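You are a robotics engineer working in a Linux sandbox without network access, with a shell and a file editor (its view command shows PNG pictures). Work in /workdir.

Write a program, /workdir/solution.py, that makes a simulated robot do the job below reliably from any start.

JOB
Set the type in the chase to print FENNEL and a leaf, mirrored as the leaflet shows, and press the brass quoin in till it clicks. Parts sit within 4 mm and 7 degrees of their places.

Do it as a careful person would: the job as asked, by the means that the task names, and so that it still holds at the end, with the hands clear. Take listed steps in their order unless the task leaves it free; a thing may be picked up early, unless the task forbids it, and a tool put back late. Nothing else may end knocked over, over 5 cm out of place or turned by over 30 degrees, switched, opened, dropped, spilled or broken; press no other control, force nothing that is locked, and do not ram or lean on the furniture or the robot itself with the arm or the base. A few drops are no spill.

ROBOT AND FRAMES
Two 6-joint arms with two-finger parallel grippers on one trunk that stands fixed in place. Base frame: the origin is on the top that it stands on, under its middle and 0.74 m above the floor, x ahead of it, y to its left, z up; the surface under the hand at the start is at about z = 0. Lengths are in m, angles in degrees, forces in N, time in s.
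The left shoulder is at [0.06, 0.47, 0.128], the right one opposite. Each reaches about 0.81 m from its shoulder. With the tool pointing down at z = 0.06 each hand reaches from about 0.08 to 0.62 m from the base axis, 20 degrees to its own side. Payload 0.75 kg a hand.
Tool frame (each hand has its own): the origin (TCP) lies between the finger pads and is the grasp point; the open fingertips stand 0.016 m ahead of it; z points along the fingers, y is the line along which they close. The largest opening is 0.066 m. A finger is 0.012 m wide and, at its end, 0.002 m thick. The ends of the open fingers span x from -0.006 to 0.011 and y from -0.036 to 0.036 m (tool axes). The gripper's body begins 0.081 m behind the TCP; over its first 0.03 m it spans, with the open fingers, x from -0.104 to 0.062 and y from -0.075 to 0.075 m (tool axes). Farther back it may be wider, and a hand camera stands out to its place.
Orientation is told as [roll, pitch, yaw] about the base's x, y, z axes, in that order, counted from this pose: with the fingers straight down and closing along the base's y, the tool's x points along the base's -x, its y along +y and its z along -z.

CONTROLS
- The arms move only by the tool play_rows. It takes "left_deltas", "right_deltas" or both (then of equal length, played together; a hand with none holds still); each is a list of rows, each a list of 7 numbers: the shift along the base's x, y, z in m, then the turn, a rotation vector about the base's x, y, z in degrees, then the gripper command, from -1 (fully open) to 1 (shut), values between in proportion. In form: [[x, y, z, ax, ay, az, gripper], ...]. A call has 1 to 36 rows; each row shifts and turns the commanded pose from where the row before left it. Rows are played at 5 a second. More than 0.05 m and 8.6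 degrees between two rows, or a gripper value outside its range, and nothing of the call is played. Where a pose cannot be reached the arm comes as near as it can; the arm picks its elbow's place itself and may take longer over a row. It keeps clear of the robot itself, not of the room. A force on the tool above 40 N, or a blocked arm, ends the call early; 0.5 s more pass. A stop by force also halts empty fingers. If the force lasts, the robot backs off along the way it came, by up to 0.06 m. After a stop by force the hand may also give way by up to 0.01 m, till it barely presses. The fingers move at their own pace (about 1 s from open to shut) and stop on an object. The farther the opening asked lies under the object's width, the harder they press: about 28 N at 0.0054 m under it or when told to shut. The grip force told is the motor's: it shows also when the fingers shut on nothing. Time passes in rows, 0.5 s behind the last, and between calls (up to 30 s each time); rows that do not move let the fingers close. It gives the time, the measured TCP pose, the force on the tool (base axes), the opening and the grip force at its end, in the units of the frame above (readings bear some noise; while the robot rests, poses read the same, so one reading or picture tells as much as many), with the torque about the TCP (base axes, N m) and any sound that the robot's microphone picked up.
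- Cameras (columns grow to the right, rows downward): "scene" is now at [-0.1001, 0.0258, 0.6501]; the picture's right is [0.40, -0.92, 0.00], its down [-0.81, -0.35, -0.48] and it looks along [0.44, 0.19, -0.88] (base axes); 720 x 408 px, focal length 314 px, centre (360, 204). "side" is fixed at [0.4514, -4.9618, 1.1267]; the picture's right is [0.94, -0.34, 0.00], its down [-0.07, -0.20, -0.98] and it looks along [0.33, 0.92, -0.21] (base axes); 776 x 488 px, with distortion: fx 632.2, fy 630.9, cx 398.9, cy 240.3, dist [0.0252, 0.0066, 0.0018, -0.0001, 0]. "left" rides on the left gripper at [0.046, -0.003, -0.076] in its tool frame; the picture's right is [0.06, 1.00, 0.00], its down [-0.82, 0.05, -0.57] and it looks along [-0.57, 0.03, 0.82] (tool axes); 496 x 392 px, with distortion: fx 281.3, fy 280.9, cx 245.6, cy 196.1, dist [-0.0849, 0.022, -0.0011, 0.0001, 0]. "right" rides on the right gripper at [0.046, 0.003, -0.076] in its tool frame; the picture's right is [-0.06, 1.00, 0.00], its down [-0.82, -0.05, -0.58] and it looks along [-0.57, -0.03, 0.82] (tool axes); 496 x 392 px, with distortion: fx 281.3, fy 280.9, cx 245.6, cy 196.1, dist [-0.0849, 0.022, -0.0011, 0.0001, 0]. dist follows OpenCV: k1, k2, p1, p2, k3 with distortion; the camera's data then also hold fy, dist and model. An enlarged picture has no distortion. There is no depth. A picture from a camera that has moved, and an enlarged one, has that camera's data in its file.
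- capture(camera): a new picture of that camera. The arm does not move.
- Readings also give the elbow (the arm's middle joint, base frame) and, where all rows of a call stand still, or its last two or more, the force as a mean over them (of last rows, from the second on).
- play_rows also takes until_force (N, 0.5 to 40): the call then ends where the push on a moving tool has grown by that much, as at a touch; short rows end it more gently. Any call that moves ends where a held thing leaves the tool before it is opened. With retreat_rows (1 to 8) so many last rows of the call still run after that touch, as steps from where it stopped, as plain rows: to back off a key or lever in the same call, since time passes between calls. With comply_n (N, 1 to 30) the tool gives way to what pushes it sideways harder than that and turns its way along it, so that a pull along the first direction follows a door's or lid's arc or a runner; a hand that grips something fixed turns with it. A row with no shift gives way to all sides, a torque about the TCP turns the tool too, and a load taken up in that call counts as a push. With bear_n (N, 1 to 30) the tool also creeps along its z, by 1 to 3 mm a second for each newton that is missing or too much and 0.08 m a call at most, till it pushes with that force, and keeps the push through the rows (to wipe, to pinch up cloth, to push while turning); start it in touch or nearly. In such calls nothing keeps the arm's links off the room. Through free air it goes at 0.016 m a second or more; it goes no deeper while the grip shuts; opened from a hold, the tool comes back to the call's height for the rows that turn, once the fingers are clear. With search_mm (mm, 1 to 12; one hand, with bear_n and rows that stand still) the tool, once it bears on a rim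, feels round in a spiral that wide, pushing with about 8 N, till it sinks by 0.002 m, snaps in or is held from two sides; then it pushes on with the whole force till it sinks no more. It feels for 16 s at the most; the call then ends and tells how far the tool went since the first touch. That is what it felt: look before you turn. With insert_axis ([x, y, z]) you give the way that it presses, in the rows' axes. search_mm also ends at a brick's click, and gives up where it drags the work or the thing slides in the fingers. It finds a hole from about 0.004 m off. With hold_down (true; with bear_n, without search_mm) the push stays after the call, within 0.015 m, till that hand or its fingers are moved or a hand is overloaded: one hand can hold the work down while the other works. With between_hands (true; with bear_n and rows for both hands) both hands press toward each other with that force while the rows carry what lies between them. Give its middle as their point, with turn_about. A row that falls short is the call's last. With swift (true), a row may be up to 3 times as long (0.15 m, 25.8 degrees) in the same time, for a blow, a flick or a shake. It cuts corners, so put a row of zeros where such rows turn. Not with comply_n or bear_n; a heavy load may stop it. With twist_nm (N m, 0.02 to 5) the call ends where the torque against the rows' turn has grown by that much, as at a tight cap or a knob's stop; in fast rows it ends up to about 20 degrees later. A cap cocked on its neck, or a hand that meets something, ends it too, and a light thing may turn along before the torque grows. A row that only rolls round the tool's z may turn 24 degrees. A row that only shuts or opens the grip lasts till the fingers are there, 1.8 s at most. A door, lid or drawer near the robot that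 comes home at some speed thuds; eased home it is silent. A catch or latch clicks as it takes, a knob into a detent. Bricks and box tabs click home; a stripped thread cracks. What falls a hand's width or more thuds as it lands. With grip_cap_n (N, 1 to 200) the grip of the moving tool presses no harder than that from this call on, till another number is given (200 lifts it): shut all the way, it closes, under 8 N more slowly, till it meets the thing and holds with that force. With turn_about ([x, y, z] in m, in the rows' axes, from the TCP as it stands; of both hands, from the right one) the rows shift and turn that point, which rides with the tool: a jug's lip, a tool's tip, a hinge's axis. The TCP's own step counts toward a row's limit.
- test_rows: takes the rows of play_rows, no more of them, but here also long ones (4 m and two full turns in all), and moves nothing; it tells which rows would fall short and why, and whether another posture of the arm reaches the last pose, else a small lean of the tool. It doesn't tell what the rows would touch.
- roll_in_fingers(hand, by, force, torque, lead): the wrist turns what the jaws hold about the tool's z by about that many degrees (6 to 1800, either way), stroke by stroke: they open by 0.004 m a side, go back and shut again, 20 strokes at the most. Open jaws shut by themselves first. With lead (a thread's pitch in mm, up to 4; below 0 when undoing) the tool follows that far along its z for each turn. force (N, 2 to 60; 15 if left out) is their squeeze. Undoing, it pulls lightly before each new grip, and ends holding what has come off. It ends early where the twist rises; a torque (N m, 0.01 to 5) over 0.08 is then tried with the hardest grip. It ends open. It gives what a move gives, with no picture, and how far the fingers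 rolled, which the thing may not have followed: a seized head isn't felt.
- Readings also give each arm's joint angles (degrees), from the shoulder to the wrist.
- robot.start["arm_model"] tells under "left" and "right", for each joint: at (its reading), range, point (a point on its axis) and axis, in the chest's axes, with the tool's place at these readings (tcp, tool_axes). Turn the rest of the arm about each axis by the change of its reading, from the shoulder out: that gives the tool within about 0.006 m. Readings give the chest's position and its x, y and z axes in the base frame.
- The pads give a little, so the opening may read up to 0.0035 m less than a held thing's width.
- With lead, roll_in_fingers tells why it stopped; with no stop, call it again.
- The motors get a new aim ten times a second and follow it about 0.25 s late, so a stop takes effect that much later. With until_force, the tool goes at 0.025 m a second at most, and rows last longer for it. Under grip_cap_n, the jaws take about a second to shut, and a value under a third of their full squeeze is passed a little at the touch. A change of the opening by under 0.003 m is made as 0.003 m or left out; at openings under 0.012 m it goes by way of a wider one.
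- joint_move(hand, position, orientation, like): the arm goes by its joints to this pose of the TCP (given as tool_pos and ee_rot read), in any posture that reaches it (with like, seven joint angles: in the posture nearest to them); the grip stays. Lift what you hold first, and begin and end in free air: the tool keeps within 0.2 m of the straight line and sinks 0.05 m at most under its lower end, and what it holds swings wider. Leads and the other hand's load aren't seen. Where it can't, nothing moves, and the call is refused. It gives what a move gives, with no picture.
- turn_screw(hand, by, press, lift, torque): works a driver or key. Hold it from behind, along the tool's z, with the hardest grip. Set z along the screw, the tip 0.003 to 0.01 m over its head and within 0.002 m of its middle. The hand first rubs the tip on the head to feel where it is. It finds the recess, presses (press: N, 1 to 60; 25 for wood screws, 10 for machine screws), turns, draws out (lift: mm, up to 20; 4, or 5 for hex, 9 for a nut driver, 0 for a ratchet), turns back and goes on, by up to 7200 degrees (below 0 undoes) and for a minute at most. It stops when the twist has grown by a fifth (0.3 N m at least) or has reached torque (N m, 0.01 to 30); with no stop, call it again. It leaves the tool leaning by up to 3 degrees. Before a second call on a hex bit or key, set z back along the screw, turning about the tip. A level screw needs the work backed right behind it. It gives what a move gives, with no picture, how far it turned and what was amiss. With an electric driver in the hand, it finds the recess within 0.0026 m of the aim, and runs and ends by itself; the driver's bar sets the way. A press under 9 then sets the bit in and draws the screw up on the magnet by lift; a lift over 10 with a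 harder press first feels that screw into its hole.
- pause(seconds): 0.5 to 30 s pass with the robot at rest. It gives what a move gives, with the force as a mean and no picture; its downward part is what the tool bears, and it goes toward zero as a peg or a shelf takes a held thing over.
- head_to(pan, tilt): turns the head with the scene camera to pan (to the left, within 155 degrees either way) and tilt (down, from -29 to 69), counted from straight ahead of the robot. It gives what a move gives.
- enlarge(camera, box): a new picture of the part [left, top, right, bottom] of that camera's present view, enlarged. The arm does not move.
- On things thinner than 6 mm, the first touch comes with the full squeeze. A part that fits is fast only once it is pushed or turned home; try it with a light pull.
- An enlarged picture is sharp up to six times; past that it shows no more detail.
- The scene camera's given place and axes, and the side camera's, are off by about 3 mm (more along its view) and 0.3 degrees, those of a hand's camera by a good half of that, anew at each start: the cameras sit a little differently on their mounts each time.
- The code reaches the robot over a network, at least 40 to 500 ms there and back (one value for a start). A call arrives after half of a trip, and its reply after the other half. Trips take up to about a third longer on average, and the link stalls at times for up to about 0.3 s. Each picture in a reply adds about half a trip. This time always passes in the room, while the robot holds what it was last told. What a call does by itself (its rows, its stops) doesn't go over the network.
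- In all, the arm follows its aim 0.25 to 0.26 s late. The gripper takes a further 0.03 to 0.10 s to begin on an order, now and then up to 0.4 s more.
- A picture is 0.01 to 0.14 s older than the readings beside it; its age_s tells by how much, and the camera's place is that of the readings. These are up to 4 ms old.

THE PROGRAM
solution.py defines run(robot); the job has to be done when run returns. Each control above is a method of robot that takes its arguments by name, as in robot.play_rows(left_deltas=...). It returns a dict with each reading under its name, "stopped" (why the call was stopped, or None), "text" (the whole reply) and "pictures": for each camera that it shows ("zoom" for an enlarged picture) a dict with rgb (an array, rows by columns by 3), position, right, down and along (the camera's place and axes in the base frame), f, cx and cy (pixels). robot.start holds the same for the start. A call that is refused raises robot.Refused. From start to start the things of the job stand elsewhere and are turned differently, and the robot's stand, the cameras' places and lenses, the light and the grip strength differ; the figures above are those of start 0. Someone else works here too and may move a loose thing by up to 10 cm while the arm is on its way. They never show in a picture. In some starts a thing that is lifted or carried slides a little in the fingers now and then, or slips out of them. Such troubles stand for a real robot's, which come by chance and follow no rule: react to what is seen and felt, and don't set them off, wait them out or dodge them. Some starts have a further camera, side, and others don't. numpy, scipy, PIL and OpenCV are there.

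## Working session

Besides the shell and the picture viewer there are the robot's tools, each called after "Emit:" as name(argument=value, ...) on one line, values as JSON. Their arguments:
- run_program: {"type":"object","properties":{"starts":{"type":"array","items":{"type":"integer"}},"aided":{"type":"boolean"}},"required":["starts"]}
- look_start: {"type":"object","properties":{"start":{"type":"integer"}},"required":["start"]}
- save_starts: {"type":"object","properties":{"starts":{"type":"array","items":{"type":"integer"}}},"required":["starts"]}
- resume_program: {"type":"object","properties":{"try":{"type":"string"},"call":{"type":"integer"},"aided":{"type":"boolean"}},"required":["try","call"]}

Start 0 reads:
clock: 0.0
left_tool_pos: [0.3248, 0.3803, 0.2691]
left_ee_rot: [0.2, 0.3, 0.0]
left_wrist_force: [0.6, 0.5, -0.3]
left_moment: [0.03, 0.03, -0.01]
left_opening: 0.066
left_gripper_force: 0.1
left_joint angles: [18.8, -14.4, 0.0, 97.6, -0.1, 97.2, 18.7]
left_elbow: [0.044, 0.475, 0.4332]
right_tool_pos: [0.396, -0.4701, 0.2049]
right_ee_rot: [-0.1, 0.5, 0.2]
right_wrist_force: [-0.5, 0.1, -0.1]
right_moment: [-0.02, 0.02, 0.01]
right_opening: 0.066
right_gripper_force: 0.2
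right_joint angles: [0.0, -3.9, 0.0, 99.0, -0.1, 85.4, -0.2]
right_elbow: [0.0991, -0.47, 0.431]
chest position: [-0.0001, 0.0001, 0.128]
chest axes: [[1.0, 0.0, 0.0], [0.0, 1.0, 0.0], [0.0, 0.0, 1.0]]
head pan, tilt: [23.3, 61.2]
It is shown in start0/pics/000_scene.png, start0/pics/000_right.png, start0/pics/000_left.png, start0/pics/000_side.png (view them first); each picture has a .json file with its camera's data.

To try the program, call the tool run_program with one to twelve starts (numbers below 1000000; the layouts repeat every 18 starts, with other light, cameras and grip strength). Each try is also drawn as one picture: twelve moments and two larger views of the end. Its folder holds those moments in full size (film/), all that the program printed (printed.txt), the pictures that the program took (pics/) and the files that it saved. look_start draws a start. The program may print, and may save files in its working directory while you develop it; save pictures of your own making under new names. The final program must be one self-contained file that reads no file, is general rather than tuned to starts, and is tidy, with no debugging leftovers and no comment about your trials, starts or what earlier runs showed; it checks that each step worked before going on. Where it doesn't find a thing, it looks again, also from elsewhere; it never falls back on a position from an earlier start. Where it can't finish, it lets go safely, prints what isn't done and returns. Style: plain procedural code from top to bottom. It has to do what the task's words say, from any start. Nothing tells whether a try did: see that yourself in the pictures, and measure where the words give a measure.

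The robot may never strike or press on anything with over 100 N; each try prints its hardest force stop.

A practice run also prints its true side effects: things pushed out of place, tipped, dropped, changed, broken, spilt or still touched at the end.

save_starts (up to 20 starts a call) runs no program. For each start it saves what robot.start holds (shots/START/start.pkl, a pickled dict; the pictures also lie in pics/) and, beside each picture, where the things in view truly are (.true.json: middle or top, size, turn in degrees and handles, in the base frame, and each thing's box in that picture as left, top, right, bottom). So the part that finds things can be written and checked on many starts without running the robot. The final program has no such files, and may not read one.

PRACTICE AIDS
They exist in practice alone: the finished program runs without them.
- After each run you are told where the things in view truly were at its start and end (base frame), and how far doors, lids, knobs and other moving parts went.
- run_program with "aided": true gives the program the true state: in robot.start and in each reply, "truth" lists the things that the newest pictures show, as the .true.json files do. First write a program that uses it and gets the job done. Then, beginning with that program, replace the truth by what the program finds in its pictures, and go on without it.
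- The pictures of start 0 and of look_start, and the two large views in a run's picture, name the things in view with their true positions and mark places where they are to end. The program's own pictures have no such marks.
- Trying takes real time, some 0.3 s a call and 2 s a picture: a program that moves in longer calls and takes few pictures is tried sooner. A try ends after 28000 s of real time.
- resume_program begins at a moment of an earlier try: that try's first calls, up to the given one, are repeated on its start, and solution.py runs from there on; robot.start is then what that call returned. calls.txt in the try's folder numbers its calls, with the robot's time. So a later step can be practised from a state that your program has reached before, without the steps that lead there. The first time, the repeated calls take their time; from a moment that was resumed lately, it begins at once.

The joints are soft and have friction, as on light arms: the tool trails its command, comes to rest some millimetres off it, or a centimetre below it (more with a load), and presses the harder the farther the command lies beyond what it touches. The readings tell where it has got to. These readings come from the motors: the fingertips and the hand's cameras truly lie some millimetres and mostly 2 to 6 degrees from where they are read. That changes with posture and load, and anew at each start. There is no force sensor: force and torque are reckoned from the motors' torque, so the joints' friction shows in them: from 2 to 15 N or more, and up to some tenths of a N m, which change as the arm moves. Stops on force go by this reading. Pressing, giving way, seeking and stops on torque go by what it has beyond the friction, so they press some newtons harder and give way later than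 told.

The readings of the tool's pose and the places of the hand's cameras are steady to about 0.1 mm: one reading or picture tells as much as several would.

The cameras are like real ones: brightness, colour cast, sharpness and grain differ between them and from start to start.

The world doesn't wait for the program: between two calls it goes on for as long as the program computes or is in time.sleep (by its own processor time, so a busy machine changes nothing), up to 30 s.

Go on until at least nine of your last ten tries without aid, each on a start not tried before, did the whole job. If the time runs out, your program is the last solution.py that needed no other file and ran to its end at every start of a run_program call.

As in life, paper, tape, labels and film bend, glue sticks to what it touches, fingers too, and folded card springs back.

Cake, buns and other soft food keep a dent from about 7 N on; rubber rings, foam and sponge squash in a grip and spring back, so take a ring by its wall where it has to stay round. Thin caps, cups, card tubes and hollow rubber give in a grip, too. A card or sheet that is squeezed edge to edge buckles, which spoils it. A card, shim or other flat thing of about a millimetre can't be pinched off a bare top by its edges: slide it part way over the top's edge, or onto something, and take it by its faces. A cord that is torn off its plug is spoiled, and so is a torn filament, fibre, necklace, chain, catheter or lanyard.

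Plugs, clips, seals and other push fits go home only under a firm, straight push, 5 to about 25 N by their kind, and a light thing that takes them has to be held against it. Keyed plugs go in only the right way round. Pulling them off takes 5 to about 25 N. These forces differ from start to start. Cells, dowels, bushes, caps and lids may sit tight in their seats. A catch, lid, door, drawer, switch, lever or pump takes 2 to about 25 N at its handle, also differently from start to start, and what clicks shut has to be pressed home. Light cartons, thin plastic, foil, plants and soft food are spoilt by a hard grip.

```bash
cd /workdir; ls -laR . | head -50; cat start0/pics/*.json; nproc; free -g; python3 -V; python3 -c "import cv2, scipy, numpy; print(cv2.__version__, scipy.__version__, numpy.__version__)"
```

```text
.:
total 16
drwxr-xr-x  4 agent agent 4096 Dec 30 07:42 .
drwxr-xr-x 22 root  root  4096 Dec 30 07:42 ..
drwxr-xr-x  2 agent agent 4096 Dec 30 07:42 pics
drwxr-xr-x  3 agent agent 4096 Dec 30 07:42 start0

./pics:
total 8
drwxr-xr-x 2 agent agent 4096 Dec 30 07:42 .
drwxr-xr-x 4 agent agent 4096 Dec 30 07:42 ..

./start0:
total 12
drwxr-xr-x 3 agent agent 4096 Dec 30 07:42 .
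drwxr-xr-x 4 agent agent 4096 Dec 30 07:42 ..
drwxr-xr-x 2 agent agent 4096 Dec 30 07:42 pics

./start0/pics:
total 1448
drwxr-xr-x 2 agent agent   4096 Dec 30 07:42 .
drwxr-xr-x 3 agent agent   4096 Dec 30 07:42 ..
-rw-r--r-- 1 agent agent    275 Jan  1  1970 000_left.json
-rw-r--r-- 1 agent agent 296694 Jan  1  1970 000_left.png
-rw-r--r-- 1 agent agent    279 Jan  1  1970 000_right.json
-rw-r--r-- 1 agent agent 194029 Jan  1  1970 000_right.png
-rw-r--r-- 1 agent agent    199 Jan  1  1970 000_scene.json
-rw-r--r-- 1 agent agent 502011 Jan  1  1970 000_scene.png
-rw-r--r-- 1 agent agent    274 Jan  1  1970 000_side.json
-rw-r--r-- 1 agent agent 458415 Jan  1  1970 000_side.png
{"position": [0.2787, 0.3766, 0.3449], "right": [-0.059, 0.9982, 0.0028], "down": [0.8203, 0.0468, 0.5701], "along": [0.5689, 0.0359, -0.8216], "f": 281.3, "cx": 245.6, "cy": 196.1, "fy": 280.9, "dist": [-0.0849, 0.022, -0.0011, 0.0001, 0], "model": "radial", "age_s": 0.022}{"position": [0.3496, -0.4681, 0.2811], "right": [0.0563, 0.9984, -0.0029], "down": [0.8219, -0.0447, 0.5678], "along": [0.5668, -0.0344, -0.8232], "f": 281.3, "cx": 245.6, "cy": 196.1, "fy": 280.9, "dist": [-0.0849, 0.022, -0.0011, 0.0001, 0], "model": "radial", "age_s": 0.037}{"position": [-0.1001, 0.0258, 0.6501], "right": [0.3951, -0.9186, 0.0], "down": [-0.8051, -0.3462, -0.4816], "along": [0.4424, 0.1903, -0.8764], "f": 314.1, "cx": 360.0, "cy": 204.0, "age_s": 0.018}{"position": [0.4514, -4.9618, 1.1267], "right": [0.9418, -0.3361, 0.0], "down": [-0.0719, -0.2014, -0.9769], "along": [0.3283, 0.92, -0.2138], "f": 632.2, "cx": 398.9, "cy": 240.3, "fy": 630.9, "dist": [0.0252, 0.0066, 0.0018, -0.0001, 0], "model": "radial", "age_s": 0.02}2
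               total        used        free      shared  buff/cache   available
Mem:               3           0           3           0           0           3
Swap:              0           0           0
Python 3.13.15
4.12.0 1.16.1 2.3.5
```

View /workdir/start0/pics/000_scene.png

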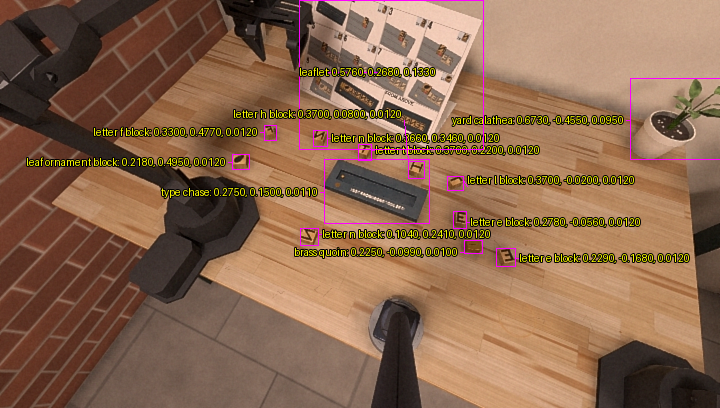

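View /workdir/start0/pics/000_left.png

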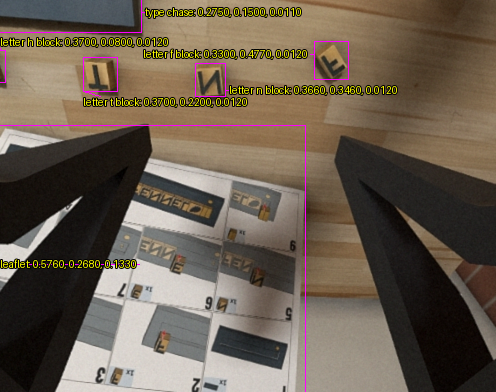

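View /workdir/start0/pics/000_right.png

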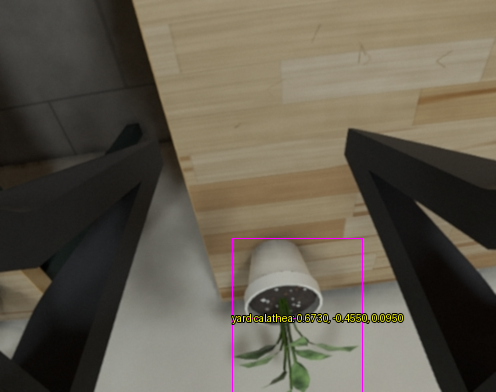

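View /workdir/start0/pics/000_side.png

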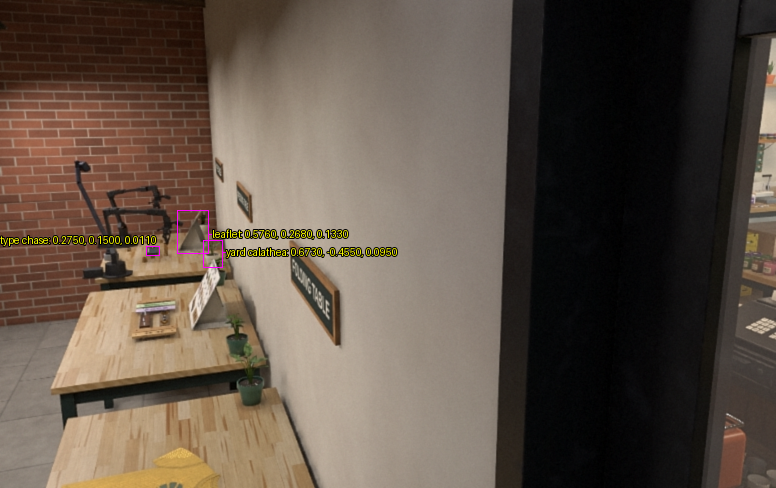

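Emit:
save_starts(starts=[0,1,2,3,4,5,6,7,8,9,10,11,12,13,14,15,16,17])

```text
shots/0: start.pkl, pics/000_scene.true.json, pics/000_right.true.json, pics/000_left.true.json, pics/000_side.true.json
shots/1: start.pkl, pics/000_scene.true.json, pics/000_right.true.json, pics/000_left.true.json, pics/000_side.true.json
shots/2: start.pkl, pics/000_scene.true.json, pics/000_right.true.json, pics/000_left.true.json, pics/000_side.true.json
shots/3: start.pkl, pics/000_scene.true.json, pics/000_right.true.json, pics/000_left.true.json
shots/4: start.pkl, pics/000_scene.true.json, pics/000_right.true.json, pics/000_left.true.json
shots/5: start.pkl, pics/000_scene.true.json, pics/000_right.true.json, pics/000_left.true.json
shots/6: start.pkl, pics/000_scene.true.json, pics/000_right.true.json, pics/000_left.true.json, pics/000_side.true.json
shots/7: start.pkl, pics/000_scene.true.json, pics/000_right.true.json, pics/000_left.true.json, pics/000_side.true.json
shots/8: start.pkl, pics/000_scene.true.json, pics/000_right.true.json, pics/000_left.true.json, pics/000_side.true.json
shots/9: start.pkl, pics/000_scene.true.json, pics/000_right.true.json, pics/000_left.true.json, pics/000_side.true.json
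shots/10: start.pkl, pics/000_scene.true.json, pics/000_right.true.json, pics/000_left.true.json, pics/000_side.true.json
shots/11: start.pkl, pics/000_scene.true.json, pics/000_right.true.json, pics/000_left.true.json, pics/000_side.true.json
shots/12: start.pkl, pics/000_scene.true.json, pics/000_right.true.json, pics/000_left.true.json, pics/000_side.true.json
shots/13: start.pkl, pics/000_scene.true.json, pics/000_right.true.json, pics/000_left.true.json, pics/000_side.true.json
shots/14: start.pkl, pics/000_scene.true.json, pics/000_right.true.json, pics/000_left.true.json
shots/15: start.pkl, pics/000_scene.true.json, pics/000_right.true.json, pics/000_left.true.json, pics/000_side.true.json
shots/16: start.pkl, pics/000_scene.true.json, pics/000_right.true.json, pics/000_left.true.json, pics/000_side.true.json
shots/17: start.pkl, pics/000_scene.true.json, pics/000_right.true.json, pics/000_left.true.json, pics/000_side.true.json
```

```bash
cd /workdir; ls shots/0 shots/0/pics; cat shots/0/pics/000_scene.true.json; echo; python3 -c "
import pickle
d=pickle.load(open('shots/0/start.pkl','rb'))
for k,v in d.items():
    if k=='pictures':
        for c,p in v.items(): print(c,{a:(b.shape if hasattr(b,'shape') else b) for a,b in p.items()})
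    else: print(k,':',v)
"
```

```text
shots/0:
pics
start.pkl

shots/0/pics:
000_left.json
000_left.png
000_left.true.json
000_right.json
000_right.png
000_right.true.json
000_scene.json
000_scene.png
000_scene.true.json
000_side.json
000_side.png
000_side.true.json
{"time_s": 0.0, "things": [{"name": "leaf ornament block", "centre": [0.218, 0.495, 0.012], "size": [0.033, 0.03, 0.023], "yaw": -62.0, "tilt": 0, "foot_top_z": [0.0, 0.023], "box": [232, 154, 249, 169]}, {"name": "letter l block", "centre": [0.37, -0.02, 0.012], "size": [0.018, 0.03, 0.023], "yaw": 46.0, "tilt": 0, "foot_top_z": [0.0, 0.023], "box": [447, 176, 463, 190]}, {"name": "letter e block", "centre": [0.278, -0.056, 0.012], "size": [0.022, 0.03, 0.023], "yaw": 100.0, "tilt": 0, "foot_top_z": [0.0, 0.023], "box": [453, 211, 466, 228]}, {"name": "letter n block", "centre": [0.366, 0.346, 0.012], "size": [0.028, 0.03, 0.023], "yaw": 100.0, "tilt": 0, "foot_top_z": [0.0, 0.023], "box": [313, 130, 327, 146]}, {"name": "letter n block", "centre": [0.104, 0.241, 0.012], "size": [0.028, 0.03, 0.023], "yaw": 7.0, "tilt": 0, "foot_top_z": [0.0, 0.023], "box": [300, 228, 318, 245]}, {"name": "letter e block", "centre": [0.229, -0.168, 0.012], "size": [0.022, 0.03, 0.023], "yaw": -57.0, "tilt": 0, "foot_top_z": [0.0, 0.023], "box": [496, 248, 515, 266]}, {"name": "letter f block", "centre": [0.33, 0.477, 0.012], "size": [0.02, 0.03, 0.023], "yaw": -45.0, "tilt": 0, "foot_top_z": [0.0, 0.023], "box": [264, 125, 276, 140]}, {"name": "brass quoin", "centre": [0.225, -0.099, 0.01], "size": [0.022, 0.03, 0.02], "yaw": 19.0, "tilt": 0, "foot_top_z": [0.0, 0.02], "box": [464, 240, 482, 253]}, {"name": "letter t block", "centre": [0.37, 0.22, 0.012], "size": [0.025, 0.03, 0.023], "yaw": -90.0, "tilt": 0, "foot_top_z":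 [0.0, 0.023], "box": [358, 144, 371, 160]}, {"name": "yard calathea", "centre": [0.673, -0.455, 0.095], "size": [0.115, 0.137, 0.191], "yaw": -111.0, "tilt": 0, "foot_top_z": [0.0, 0.191], "box": [630, 78, 720, 159]}, {"name": "leaflet", "centre": [0.576, 0.268, 0.133], "size": [0.42, 0.193, 0.265], "yaw": -99.0, "tilt": 0, "foot_top_z": [0.0, 0.265], "box": [299, 0, 483, 149]}, {"name": "type chase", "centre": [0.275, 0.15, 0.011], "size": [0.236, 0.084, 0.021], "yaw": -90.0, "tilt": 0, "foot_top_z": [0.0, 0.021], "box": [324, 159, 429, 223]}, {"name": "letter h block", "centre": [0.37, 0.08, 0.012], "size": [0.03, 0.03, 0.023], "yaw": -90.0, "tilt": 0, "foot_top_z": [0.0, 0.023], "box": [408, 161, 424, 178]}]}
stopped : None
text : clock: 0.0
left_tool_pos: [0.3248, 0.3803, 0.2691]
left_ee_rot: [0.2, 0.3, 0.0]
left_wrist_force: [0.6, 0.5, -0.3]
left_moment: [0.03, 0.03, -0.01]
left_opening: 0.066
left_gripper_force: 0.1
left_joint angles: [18.8, -14.4, 0.0, 97.6, -0.1, 97.2, 18.7]
left_elbow: [0.044, 0.475, 0.4332]
right_tool_pos: [0.396, -0.4701, 0.2049]
right_ee_rot: [-0.1, 0.5, 0.2]
right_wrist_force: [-0.5, 0.1, -0.1]
right_moment: [-0.02, 0.02, 0.01]
right_opening: 0.066
right_gripper_force: 0.2
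right_joint angles: [0.0, -3.9, 0.0, 99.0, -0.1, 85.4, -0.2]
right_elbow: [0.0991, -0.47, 0.431]
chest position: [-0.0001, 0.0001, 0.128]
chest axes: [[1.0, 0.0, 0.0], [0.0, 1.0, 0.0], [0.0, 0.0, 1.0]]
head pan, tilt: [23.3, 61.2]
clock : 0.0
left_tool_pos : [0.3248, 0.3803, 0.2691]
left_ee_rot : [0.2, 0.3, 0.0]
left_wrist_force : [0.6, 0.5, -0.3]
left_moment : [0.03, 0.03, -0.01]
left_opening : 0.066
left_gripper_force : 0.1
left_joint angles : [18.8, -14.4, 0.0, 97.6, -0.1, 97.2, 18.7]
left_elbow : [0.044, 0.475, 0.4332]
right_tool_pos : [0.396, -0.4701, 0.2049]
right_ee_rot : [-0.1, 0.5, 0.2]
right_wrist_force : [-0.5, 0.1, -0.1]
right_moment : [-0.02, 0.02, 0.01]
right_opening : 0.066
right_gripper_force : 0.2
right_joint angles : [0.0, -3.9, 0.0, 99.0, -0.1, 85.4, -0.2]
right_elbow : [0.0991, -0.47, 0.431]
chest position : [-0.0001, 0.0001, 0.128]
chest axes : [[1.0, 0.0, 0.0], [0.0, 1.0, 0.0], [0.0, 0.0, 1.0]]
head pan, tilt : [23.3, 61.2]
scene {'position': (3,), 'right': (3,), 'down': (3,), 'along': (3,), 'f': 314.1, 'cx': 360.0, 'cy': 204.0, 'age_s': 0.018, 'rgb': (408, 720, 3)}
right {'position': (3,), 'right': (3,), 'down': (3,), 'along': (3,), 'f': 281.3, 'cx': 245.6, 'cy': 196.1, 'fy': 280.9, 'dist': (5,), 'model': 'radial', 'age_s': 0.037, 'rgb': (392, 496, 3)}
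left {'position': (3,), 'right': (3,), 'down': (3,), 'along': (3,), 'f': 281.3, 'cx': 245.6, 'cy': 196.1, 'fy': 280.9, 'dist': (5,), 'model': 'radial', 'age_s': 0.022, 'rgb': (392, 496, 3)}
side {'position': (3,), 'right': (3,), 'down': (3,), 'along': (3,), 'f': 632.2, 'cx': 398.9, 'cy': 240.3, 'fy': 630.9, 'dist': (5,), 'model': 'radial', 'age_s': 0.02, 'rgb': (488, 776, 3)}
arm_model : {'left': {'at': [18.76, -14.4, 0.0, 97.59, -0.07, 97.23, 18.68], 'range': [[-175.0, 175.0], [-104.0, 70.0], [0.0, 0.0], [2.0, 178.0], [-175.0, 175.0], [-105.0, 126.0], [-175.0, 175.0]], 'point': [[0.06, 0.47, -0.048], [0.06, 0.47, 0.0], [0.06, 0.47, 0.0], [0.044, 0.4754, 0.3054], [0.232, 0.4116, 0.3291], [0.326, 0.3796, 0.341], [0.3253, 0.38, 0.2362]], 'axis': [[0.0, 0.0, -1.0], [0.3217, 0.9469, 0.0], [0.0, 0.0, 0.0], [0.3217, 0.9469, 0.0], [-0.9402, 0.3194, -0.1185], [0.3215, 0.9469, 0.0011], [0.0066, -0.0035, 1.0]], 'slides': [False, False, False, False, False, False, False], 'tcp': [0.3248, 0.3803, 0.1412], 'tool_axes': [[-1.0, 0.0005, 0.0058], [0.0005, 1.0, 0.0034], [-0.0058, 0.0034, -1.0]]}, 'right': {'at': [0.02, -3.9, 0.0, 99.0, -0.09, 85.43, -0.22], 'range': [[-175.0, 175.0], [-104.0, 70.0], [0.0, 0.0], [2.0, 178.0], [-175.0, 175.0], [-105.0, 126.0], [-175.0, 175.0]], 'point': [[0.06, -0.47, -0.048], [0.06, -0.47, 0.0], [0.06, -0.47, 0.0], [0.099, -0.47, 0.3034], [0.2982, -0.4699, 0.2856], [0.3978, -0.4699, 0.2767], [0.3969, -0.4701, 0.172]], 'axis': [[0.0, 0.0, 1.0], [-0.0003, 1.0, 0.0], [0.0, 0.0, 0.0], [-0.0003, 1.0, 0.0], [0.996, 0.0003, -0.0889], [-0.0004, 1.0, -0.0016], [-0.0093, -0.0016, -1.0]], 'slides': [False, False, False, False, False, False, False], 'tcp': [0.3961, -0.4702, 0.077], 'tool_axes': [[-1.0, -0.0034, 0.0085], [-0.0035, 1.0, -0.0015], [-0.0085, -0.0016, -1.0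]]}}
```

```bash
cd /workdir; python3 -c "
import json,pickle,numpy as np
from PIL import Image
for s in range(18):
    d=pickle.load(open(f'shots/{s}/start.pkl','rb'))
    th={}
    allt=[]
    for c in ['scene','left','right','side']:
        try: t=json.load(open(f'shots/{s}/pics/000_{c}.true.json'))
        except: continue
        for x in t['things']:
            key=(x['name'],tuple(x['centre']))
            th.setdefault(key,x)
    print('---',s,d['left_tool_pos'],d['right_tool_pos'],d['head pan, tilt'],d['pictures']['scene']['position'],d['pictures']['scene']['f'],d['chest position'],d['arm_model']['left']['point'][1])
    print('; '.join(f\"{k[0].replace('letter ','').replace(' block','')} {k[1][0]:.3f},{k[1][1]:.3f} {x['yaw']:.0f}\" + (f\" z{x['foot_top_z']}\" if 'chase' in k[0] else '') for k,x in sorted(th.items())))
ims=[pickle.load(open(f'shots/{s}/start.pkl','rb'))['pictures']['scene']['rgb'] for s in range(18)]
for k in range(3):
    im=np.vstack([np.hstack(ims[k*6+2*i:k*6+2*i+2]) for i in range(3)])
    Image.fromarray(im).save(f'/tmp/m{k}.png')
"
```

```text
--- 0 [0.3248, 0.3803, 0.2691] [0.396, -0.4701, 0.2049] [23.3, 61.2] [-0.1001  0.0258  0.6501] 314.1 [-0.0001, 0.0001, 0.128] [0.06, 0.47, 0.0]
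brass quoin 0.225,-0.099 19; leaf ornament 0.218,0.495 -62; leaflet 0.576,0.268 -99; e 0.229,-0.168 -57; e 0.278,-0.056 100; f 0.330,0.477 -45; h 0.370,0.080 -90; l 0.370,-0.020 46; n 0.104,0.241 7; n 0.366,0.346 100; t 0.370,0.220 -90; type chase 0.275,0.150 -90 z[0.0, 0.021]; yard calathea 0.673,-0.455 -111
--- 1 [0.3088, 0.4252, 0.2656] [0.2897, 0.0017, 0.2145] [13.9, 53.0] [-0.0881  0.0178  0.6602] 299.1 [0.0, -0.0001, 0.1281] [0.06, 0.47, 0.0]
brass quoin 0.273,-0.088 142; leaf ornament 0.323,0.136 -175; leaflet 0.618,0.136 -89; e 0.133,-0.008 -11; e 0.389,0.042 -9; f 0.205,0.356 74; h 0.320,0.080 -90; l 0.200,-0.151 -68; n 0.349,0.374 -97; n 0.352,0.476 -135; t 0.320,0.220 -90; type chase 0.225,0.150 -90 z[0.0, 0.021]
--- 2 [0.3321, 0.4726, 0.2534] [0.3956, -0.4696, 0.2043] [6.8, 68.8] [-0.1044  0.0067  0.6422] 320.1 [0.0001, -0.0, 0.1282] [0.06, 0.47, 0.0]
brass quoin 0.111,-0.175 142; leaf ornament 0.200,0.437 141; leaflet 0.504,0.235 -84; e 0.340,0.015 -107; e 0.348,-0.098 -53; f 0.090,0.121 -154; l 0.084,0.060 63; n 0.083,0.287 -96; n 0.330,0.248 -154; t 0.270,0.170 -90; yard calathea 0.573,-0.505 -111; yard fern 0.580,0.700 -178
--- 3 [0.2761, 0.3143, 0.3263] [0.2901, 0.0054, 0.2141] [12.0, 65.2] [-0.1009  0.0126  0.6458] 261.6 [-0.0001, 0.0001, 0.1279] [0.06, 0.47, 0.0]
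brass quoin 0.283,-0.125 -51; leaf ornament 0.117,0.076 -58; leaflet 0.595,0.181 -103; e 0.100,0.018 -179; e 0.197,-0.207 -68; f 0.282,0.276 -101; h 0.370,0.030 -90; l 0.148,-0.029 27; n 0.104,0.151 -83; n 0.336,0.341 2; t 0.370,0.170 -90; type chase 0.275,0.100 -90 z[0.0, 0.021]
--- 4 [0.2968, 0.3328, 0.2569] [0.3957, -0.4703, 0.2051] [-10.4, 66.6] [-0.1019 -0.0107  0.6435] 318.4 [-0.0, -0.0001, 0.1281] [0.06, 0.47, 0.0]
brass quoin 0.035,-0.096 37; leaf ornament 0.066,0.143 42; leaflet 0.514,0.141 -106; e 0.180,-0.275 -75; e 0.273,0.080 108; f 0.154,0.262 57; h 0.270,0.030 -90; l 0.083,0.053 18; n 0.208,0.265 83; n 0.271,0.217 23; t 0.270,0.170 -90; type chase 0.175,0.100 -90 z[0.0, 0.021]; yard calathea 0.573,-0.505 -111Traceback (most recent call last):
  File "<string>", line 14, in <module>
    print('---',s,d['left_tool_pos'],d['right_tool_pos'],d['head pan, tilt'],d['pictures']['scene']['position'],d['pictures']['scene']['f'],d['chest position'],d['arm_model']['left']['point'][1])
                                                         ~^^^^^^^^^^^^^^^^^^
KeyError: 'head pan, tilt'
```

View /tmp/m0.png

```text
The path /tmp/m0.png does not exist. Please provide a valid path.
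```

```bash
cd /workdir; python3 -c "
import json,pickle,numpy as np
from PIL import Image
for s in range(18):
    d=pickle.load(open(f'shots/{s}/start.pkl','rb'))
    th={}
    allt=[]
    for c in ['scene','left','right','side']:
        try: t=json.load(open(f'shots/{s}/pics/000_{c}.true.json'))
        except: continue
        for x in t['things']:
            key=(x['name'],tuple(x['centre']))
            th.setdefault(key,x)
    print('---',s,d['left_tool_pos'],d['right_tool_pos'],d.get('head pan, tilt'),d['pictures']['scene']['position'],d['pictures']['scene']['f'],d['pictures']['scene']['rgb'].shape, d['arm_model']['left']['point'][1])
    print('; '.join(f\"{k[0].replace('letter ','').replace(' block','')} {k[1][0]:.3f},{k[1][1]:.3f} {x['yaw']:.0f}\" for k,x in sorted(th.items())))
    if s==5: print(d['text'])
ims=[pickle.load(open(f'shots/{s}/start.pkl','rb'))['pictures']['scene']['rgb'] for s in range(18)]
for k in range(3):
    im=np.vstack([np.hstack(ims[k*6+2*i:k*6+2*i+2]) for i in range(3)])
    Image.fromarray(im).save(f'/tmp/m{k}.png')
" | tail -n +11
```

```text
--- 5 [0.3467, 0.2984, 0.2974] [0.3487, -0.0596, 0.2149] None [-0.4567  0.7876  1.4597] 560.5 (408, 720, 3) [0.06, 0.47, 0.0]
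brass quoin 0.320,-0.123 -67; leaf ornament 0.429,0.054 -126; leaflet 0.632,0.109 -91; e 0.146,-0.215 145; e 0.245,-0.188 -85; f 0.187,0.147 103; h 0.370,0.030 -90; l 0.093,0.032 -1; n 0.125,0.288 101; n 0.475,0.351 -81; t 0.370,0.170 -90; type chase 0.275,0.100 -90
clock: 0.0
left_tool_pos: [0.3467, 0.2984, 0.2974]
left_ee_rot: [0.3, 0.4, -0.1]
left_wrist_force: [-0.5, 0.9, -0.5]
left_moment: [-0.02, -0.01, -0.03]
left_opening: 0.066
left_gripper_force: 0.0
left_joint angles: [30.9, -3.1, 0.0, 80.3, -0.1, 103.4, 30.8]
left_elbow: [0.0971, 0.4481, 0.4311]
right_tool_pos: [0.3487, -0.0596, 0.2149]
right_ee_rot: [-0.6, 0.5, 0.1]
right_wrist_force: [0.8, 0.3, 0.7]
right_moment: [-0.02, 0.02, 0.03]
right_opening: 0.066
right_gripper_force: 0.1
right_joint angles: [54.8, 32.7, 0.0, 44.6, 0.1, 103.5, 54.7]
right_elbow: [0.1819, -0.297, 0.3481]
chest position: [0.0, -0.0, 0.128]
chest axes: [[1.0, -0.0002, 0.0], [0.0002, 1.0, 0.0], [0.0, 0.0, 1.0]]
--- 6 [0.3473, 0.3121, 0.292] [0.2903, -0.0019, 0.2142] [-7.3, 59.2] [-0.093  -0.0085  0.6525] 259.7 (408, 720, 3) [0.06, 0.47, 0.0]
brass quoin 0.199,-0.005 -99; leaf ornament 0.326,0.347 -50; leaflet 0.636,0.117 -83; e 0.276,-0.093 123; e 0.292,-0.225 -7; f 0.439,0.349 174; h 0.370,0.030 -90; l 0.134,0.143 -16; n 0.188,0.133 6; n 0.417,0.098 58; t 0.370,0.170 -90; type chase 0.275,0.100 -90
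--- 7 [0.3171, 0.4605, 0.3251] [0.3957, -0.4702, 0.205] None [-0.7493  0.8783  1.2103] 560.5 (408, 720, 3) [0.06, 0.47, 0.0]
brass quoin 0.152,0.092 100; leaf ornament 0.121,0.153 -9; leaflet 0.572,0.181 -74; e 0.251,-0.210 28; e 0.382,0.000 75; f 0.093,0.207 -138; l 0.323,-0.010 95; n 0.272,0.374 -12; n 0.437,0.494 90; t 0.370,0.220 -90; type chase 0.275,0.150 -90; yard calathea 0.673,-0.455 -111
--- 8 [0.3455, 0.4568, 0.3368] [0.3957, -0.4704, 0.2048] [23.9, 55.8] [-0.0948  0.0289  0.6567] 249.7 (408, 720, 3) [0.06, 0.47, 0.0]
brass quoin 0.306,-0.120 72; leaf ornament 0.124,0.354 -68; leaflet 0.586,0.182 -95; e 0.099,-0.132 -143; e 0.312,0.111 -179; f 0.134,0.135 26; l 0.092,0.014 -107; n 0.377,0.387 -98; n 0.403,0.269 53; t 0.320,0.170 -90; yard calathea 0.623,-0.505 -111
--- 9 [0.3293, 0.4163, 0.2492] [0.3961, -0.4697, 0.2042] [28.0, 67.2] [-0.1089  0.0272  0.6437] 270.0 (408, 720, 3) [0.06, 0.47, 0.0]
brass quoin 0.152,-0.151 131; leaf ornament 0.280,0.376 -14; leaflet 0.533,0.178 -101; e 0.143,0.006 163; e 0.317,-0.085 -69; f 0.117,0.297 140; h 0.320,0.080 -90; l 0.306,-0.149 -2; n 0.196,0.358 -3; n 0.203,0.495 -52; t 0.320,0.220 -90; type chase 0.225,0.150 -90; yard calathea 0.623,-0.455 -111
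--- 10 [0.2987, 0.1914, 0.2682] [0.3513, -0.0445, 0.2144] None [-0.42    0.5663  0.9339] 560.5 (408, 720, 3) [0.06, 0.47, 0.0]
brass quoin 0.317,-0.054 31; leaf ornament 0.327,0.083 -149; leaflet 0.518,0.156 -74; e 0.055,-0.255 169; e 0.260,-0.228 27; f 0.051,0.215 -66; h 0.270,0.030 -90; l 0.209,-0.191 -46; n 0.010,0.118 -79; n 0.080,0.014 -148; t 0.270,0.170 -90; type chase 0.175,0.100 -90
--- 11 [0.3414, 0.3882, 0.3003] [0.3958, -0.4705, 0.2042] [22.1, 60.5] [-0.0988  0.0248  0.6509] 318.2 (408, 720, 3) [0.06, 0.47, 0.0]
brass quoin 0.158,0.053 -104; leaf ornament 0.127,0.355 121; leaflet 0.612,0.166 -108; e 0.052,0.075 -25; e 0.329,-0.109 -17; f 0.301,0.315 -83; l 0.258,-0.150 -71; n 0.391,0.104 -145; n 0.418,0.201 -10; t 0.370,0.170 -90; type chase 0.275,0.100 -90; yard calathea 0.673,-0.505 -111
--- 12 [0.3388, 0.3533, 0.2816] [0.3959, -0.4697, 0.2049] None [-0.6253  0.5295  0.7749] 560.5 (408, 720, 3) [0.06, 0.47, 0.0]
brass quoin 0.446,-0.037 76; leaf ornament 0.156,0.023 -79; leaflet 0.644,0.160 -88; e 0.182,0.273 -43; e 0.332,-0.079 87; f 0.193,0.203 69; h 0.370,0.080 -90; l 0.431,0.020 137; n 0.292,0.419 104; n 0.452,0.352 134; t 0.370,0.220 -90; type chase 0.275,0.150 -90; yard calathea 0.673,-0.455 -111
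--- 13 [0.3231, 0.4182, 0.2535] [0.3957, -0.4702, 0.205] None [-0.2063  0.6007  1.3339] 560.5 (408, 720, 3) [0.06, 0.47, 0.0]
brass quoin 0.155,-0.281 164; leaf ornament 0.210,0.238 -128; leaflet 0.573,0.142 -81; e 0.093,-0.034 86; e 0.319,-0.078 -59; f 0.236,0.322 -169; l 0.125,-0.084 -145; n 0.079,0.293 71; n 0.387,0.268 6; t 0.320,0.120 -90; yard calathea 0.623,-0.555 -111; yard fern 0.630,0.650 -178
--- 14 [0.301, 0.3262, 0.2847] [0.2896, -0.0028, 0.2147] None [-0.8718 -5.5945  1.5485] 560.5 (408, 720, 3) [0.06, 0.47, 0.0]
brass quoin 0.387,-0.048 -178; leaflet 0.624,0.096 -78; e 0.267,-0.280 -46; f 0.269,0.330 -90; h 0.370,0.030 -90; l 0.283,-0.071 -126; n 0.289,0.440 118; n 0.408,0.256 149; t 0.370,0.170 -90; type chase 0.275,0.100 -90
--- 15 [0.4065, 0.2561, 0.2167] [0.339, -0.1025, 0.2155] None [-0.7243  0.3179  1.0132] 560.5 (408, 720, 3) [0.06, 0.47, 0.0]
brass quoin 0.427,-0.011 -125; leaf ornament 0.101,0.086 121; leaflet 0.569,0.139 -92; e 0.028,-0.094 -173; e 0.234,-0.354 21; f 0.374,0.026 80; h 0.320,-0.020 -90; l 0.250,-0.202 84; n 0.036,0.256 172; n 0.273,0.207 -84; t 0.320,0.120 -90; type chase 0.225,0.050 -90
--- 16 [0.2881, 0.3873, 0.2589] [0.2898, 0.0095, 0.2137] [-2.1, 58.0] [-0.0911 -0.0025  0.6539] 284.0 (408, 720, 3) [0.06, 0.47, 0.0]
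brass quoin 0.381,-0.045 121; leaf ornament 0.081,0.256 139; leaflet 0.608,0.180 -105; e 0.155,-0.183 -158; e 0.259,-0.192 46; f 0.164,0.203 157; h 0.370,0.030 -90; l 0.168,0.028 -158; n 0.274,0.340 -26; n 0.351,0.357 169; t 0.370,0.170 -90; type chase 0.275,0.100 -90
--- 17 [0.328, 0.4843, 0.2589] [0.29, -0.0021, 0.2142] [22.0, 67.4] [-0.1066  0.0217  0.6434] 296.2 (408, 720, 3) [0.06, 0.47, 0.0]
brass quoin 0.198,-0.036 179; leaf ornament 0.128,0.226 -130; leaflet 0.635,0.108 -81; e 0.094,-0.195 121; e 0.415,-0.031 -160; f 0.329,0.343 -130; h 0.370,0.030 -90; l 0.243,-0.112 -69; n 0.129,0.019 -120; n 0.364,0.460 -103; t 0.370,0.170 -90; type chase 0.275,0.100 -90
```

View /tmp/m0.png

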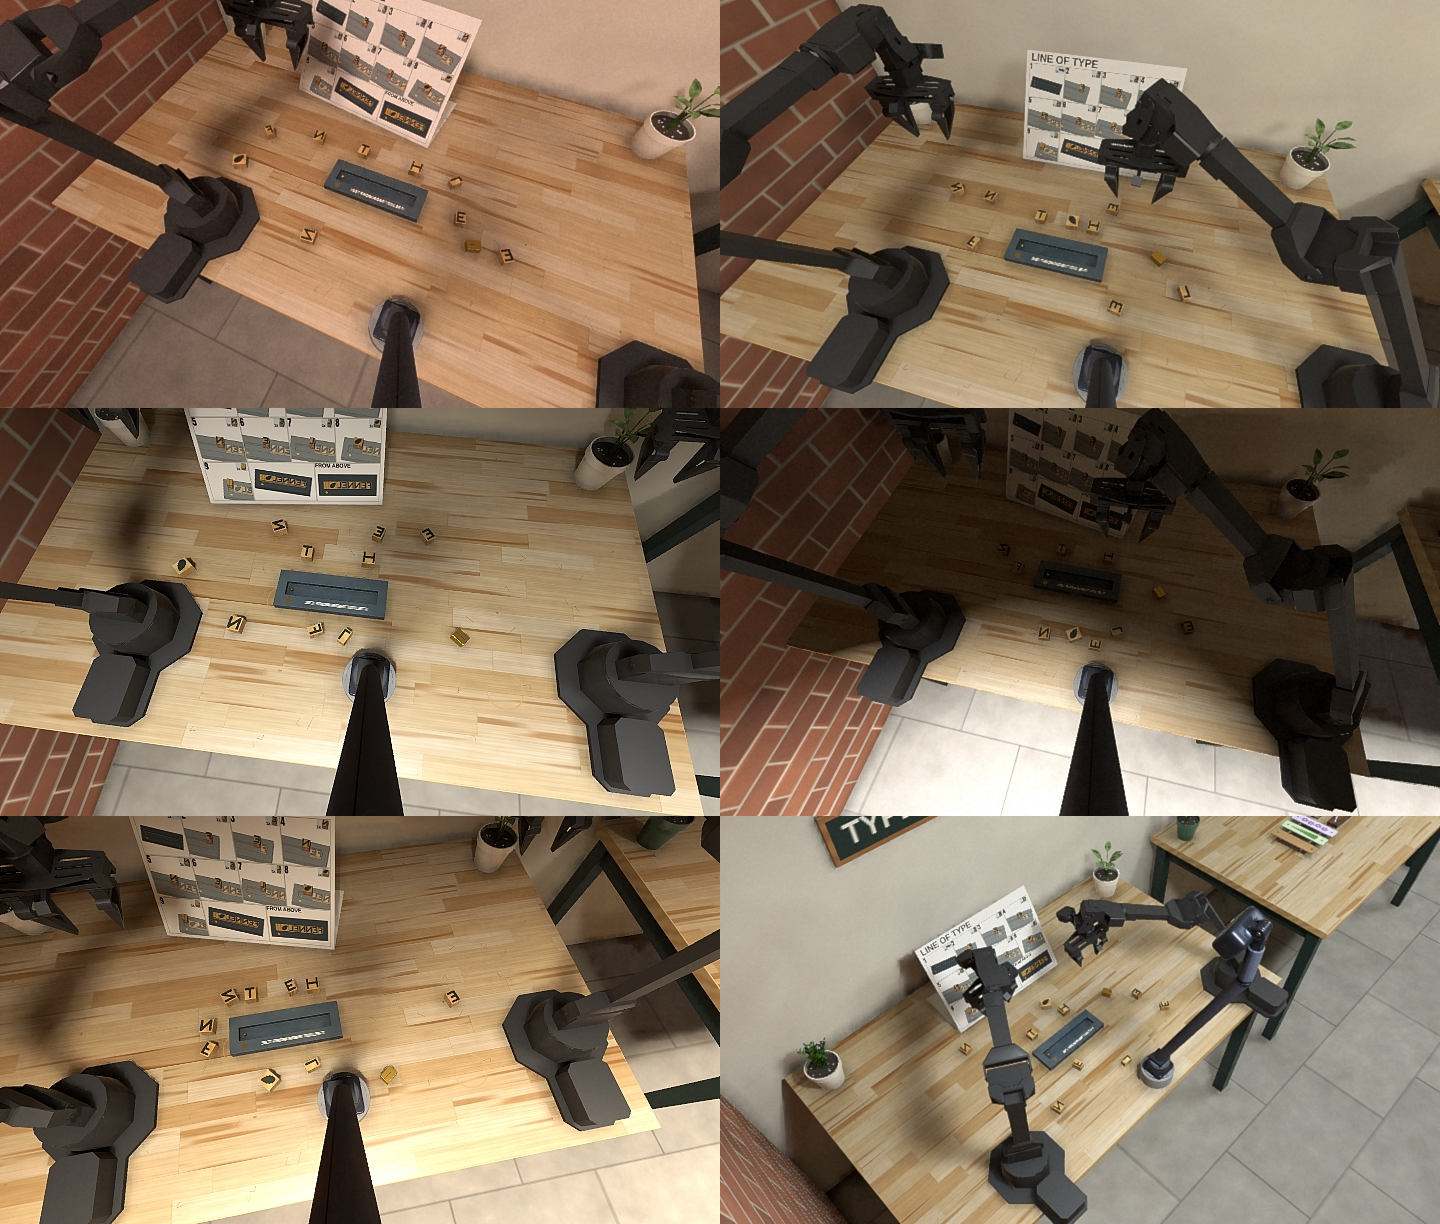

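View /tmp/m1.png

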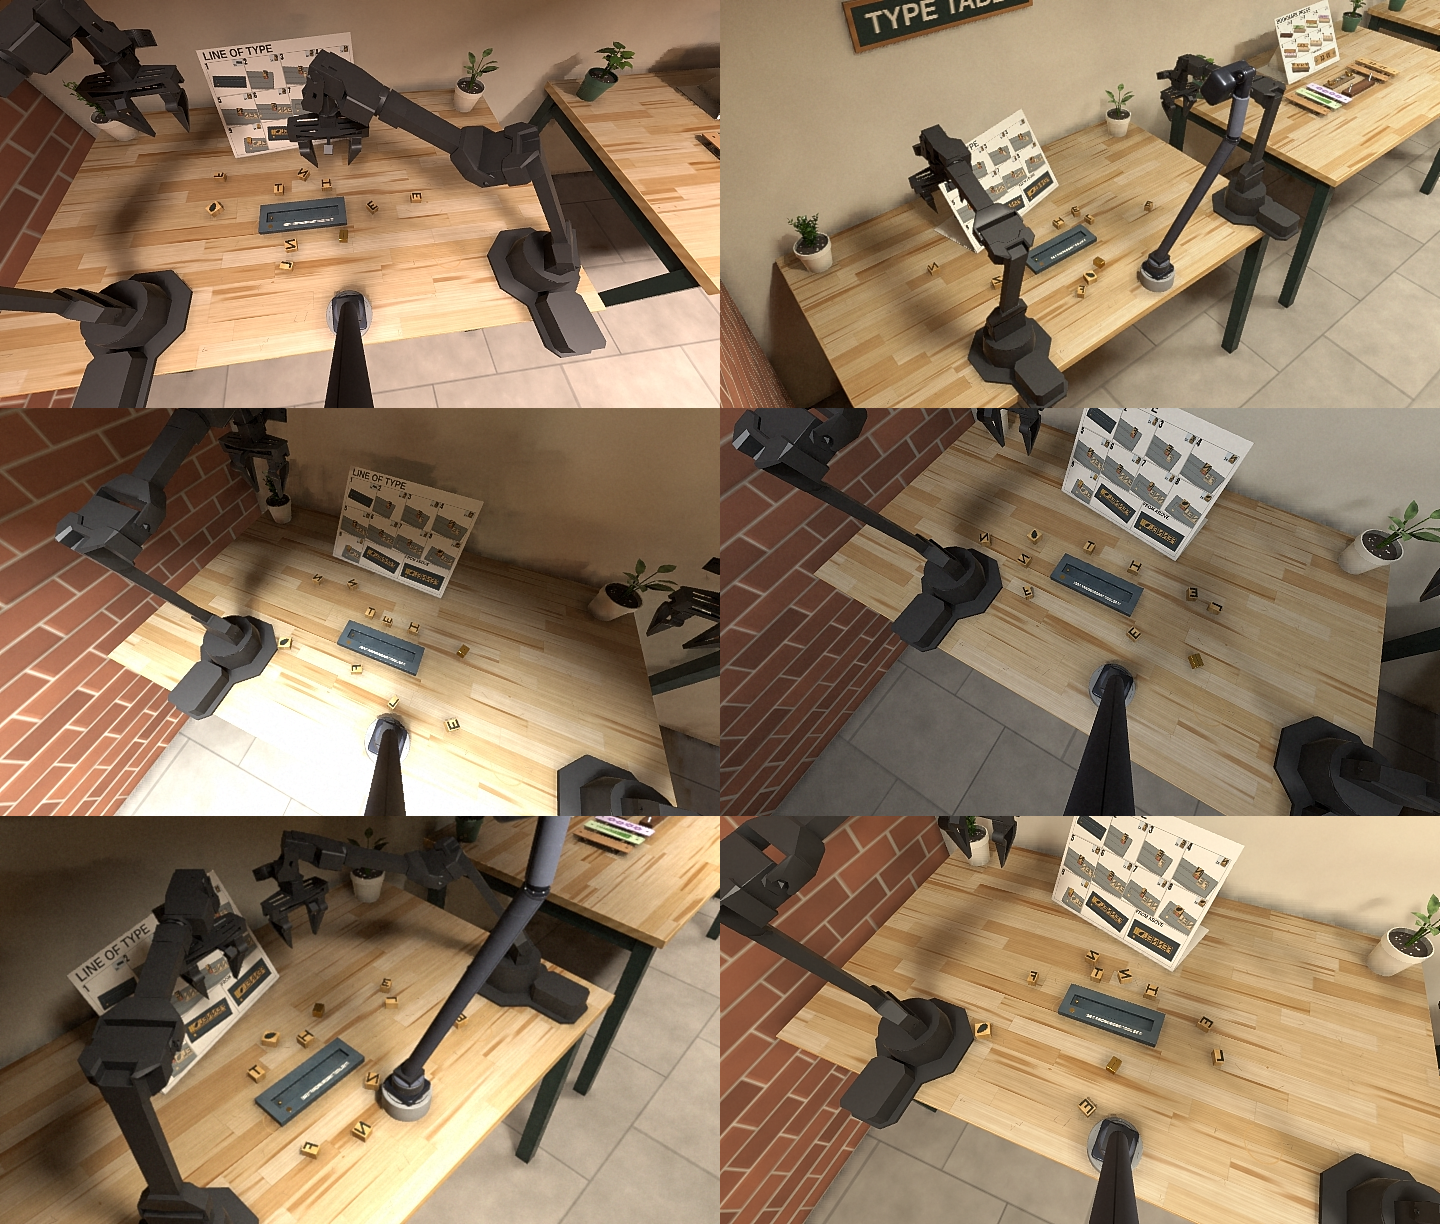

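View /tmp/m2.png

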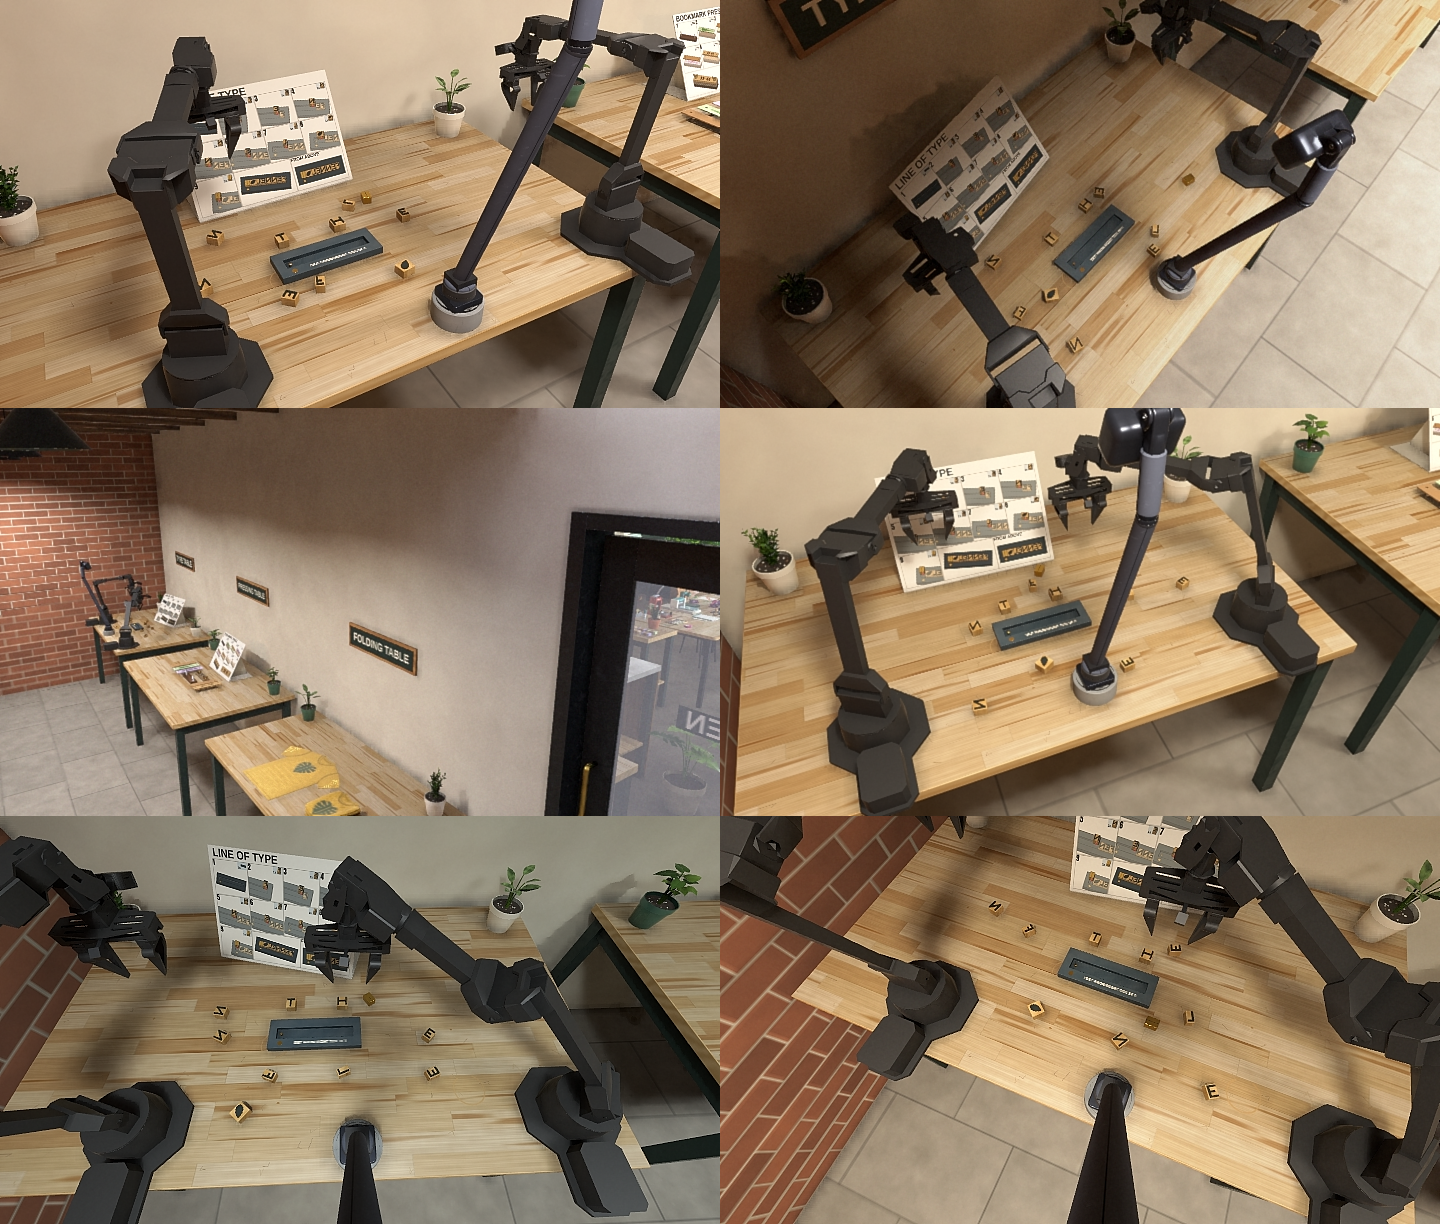

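```bash
cd /workdir; cat > solution.py <<'EOF'
import numpy as np
def run(robot):
    r=robot.head_to(pan=15,tilt=45)
    print(r['text'])
    r=robot.capture(camera='scene')
    print(r['text'])
    p=r['pictures']['scene']
    def proj(X):
        d=np.array(X)-p['position']
        return p['cx']+p['f']*d@p['right']/(d@p['along']), p['cy']+p['f']*d@p['down']/(d@p['along'])
    for X,h in (([0.53,0.178,0.13],90),([0.49,0.178,0.06],45),([0.49,0.08,0.06],30),([0.49,0.28,0.06],30),([0.52,0.26,0.13],40),([0.52,0.1,0.13],40),([0.56,0.26,0.2],40),([0.56,0.1,0.2],40),([0.225,0.15,0.01],60),([0.152,-0.151,0.01],25)):
        u,v=proj(X)
        z=robot.enlarge(camera='scene',box=[int(u-h),int(v-h*0.75),int(u+h),int(v+h*0.75)])
        print(z['text'],{k:(v.shape if k=='rgb' else v) for k,v in z['pictures']['zoom'].items()})
EOF
```

```text
(no output)
```

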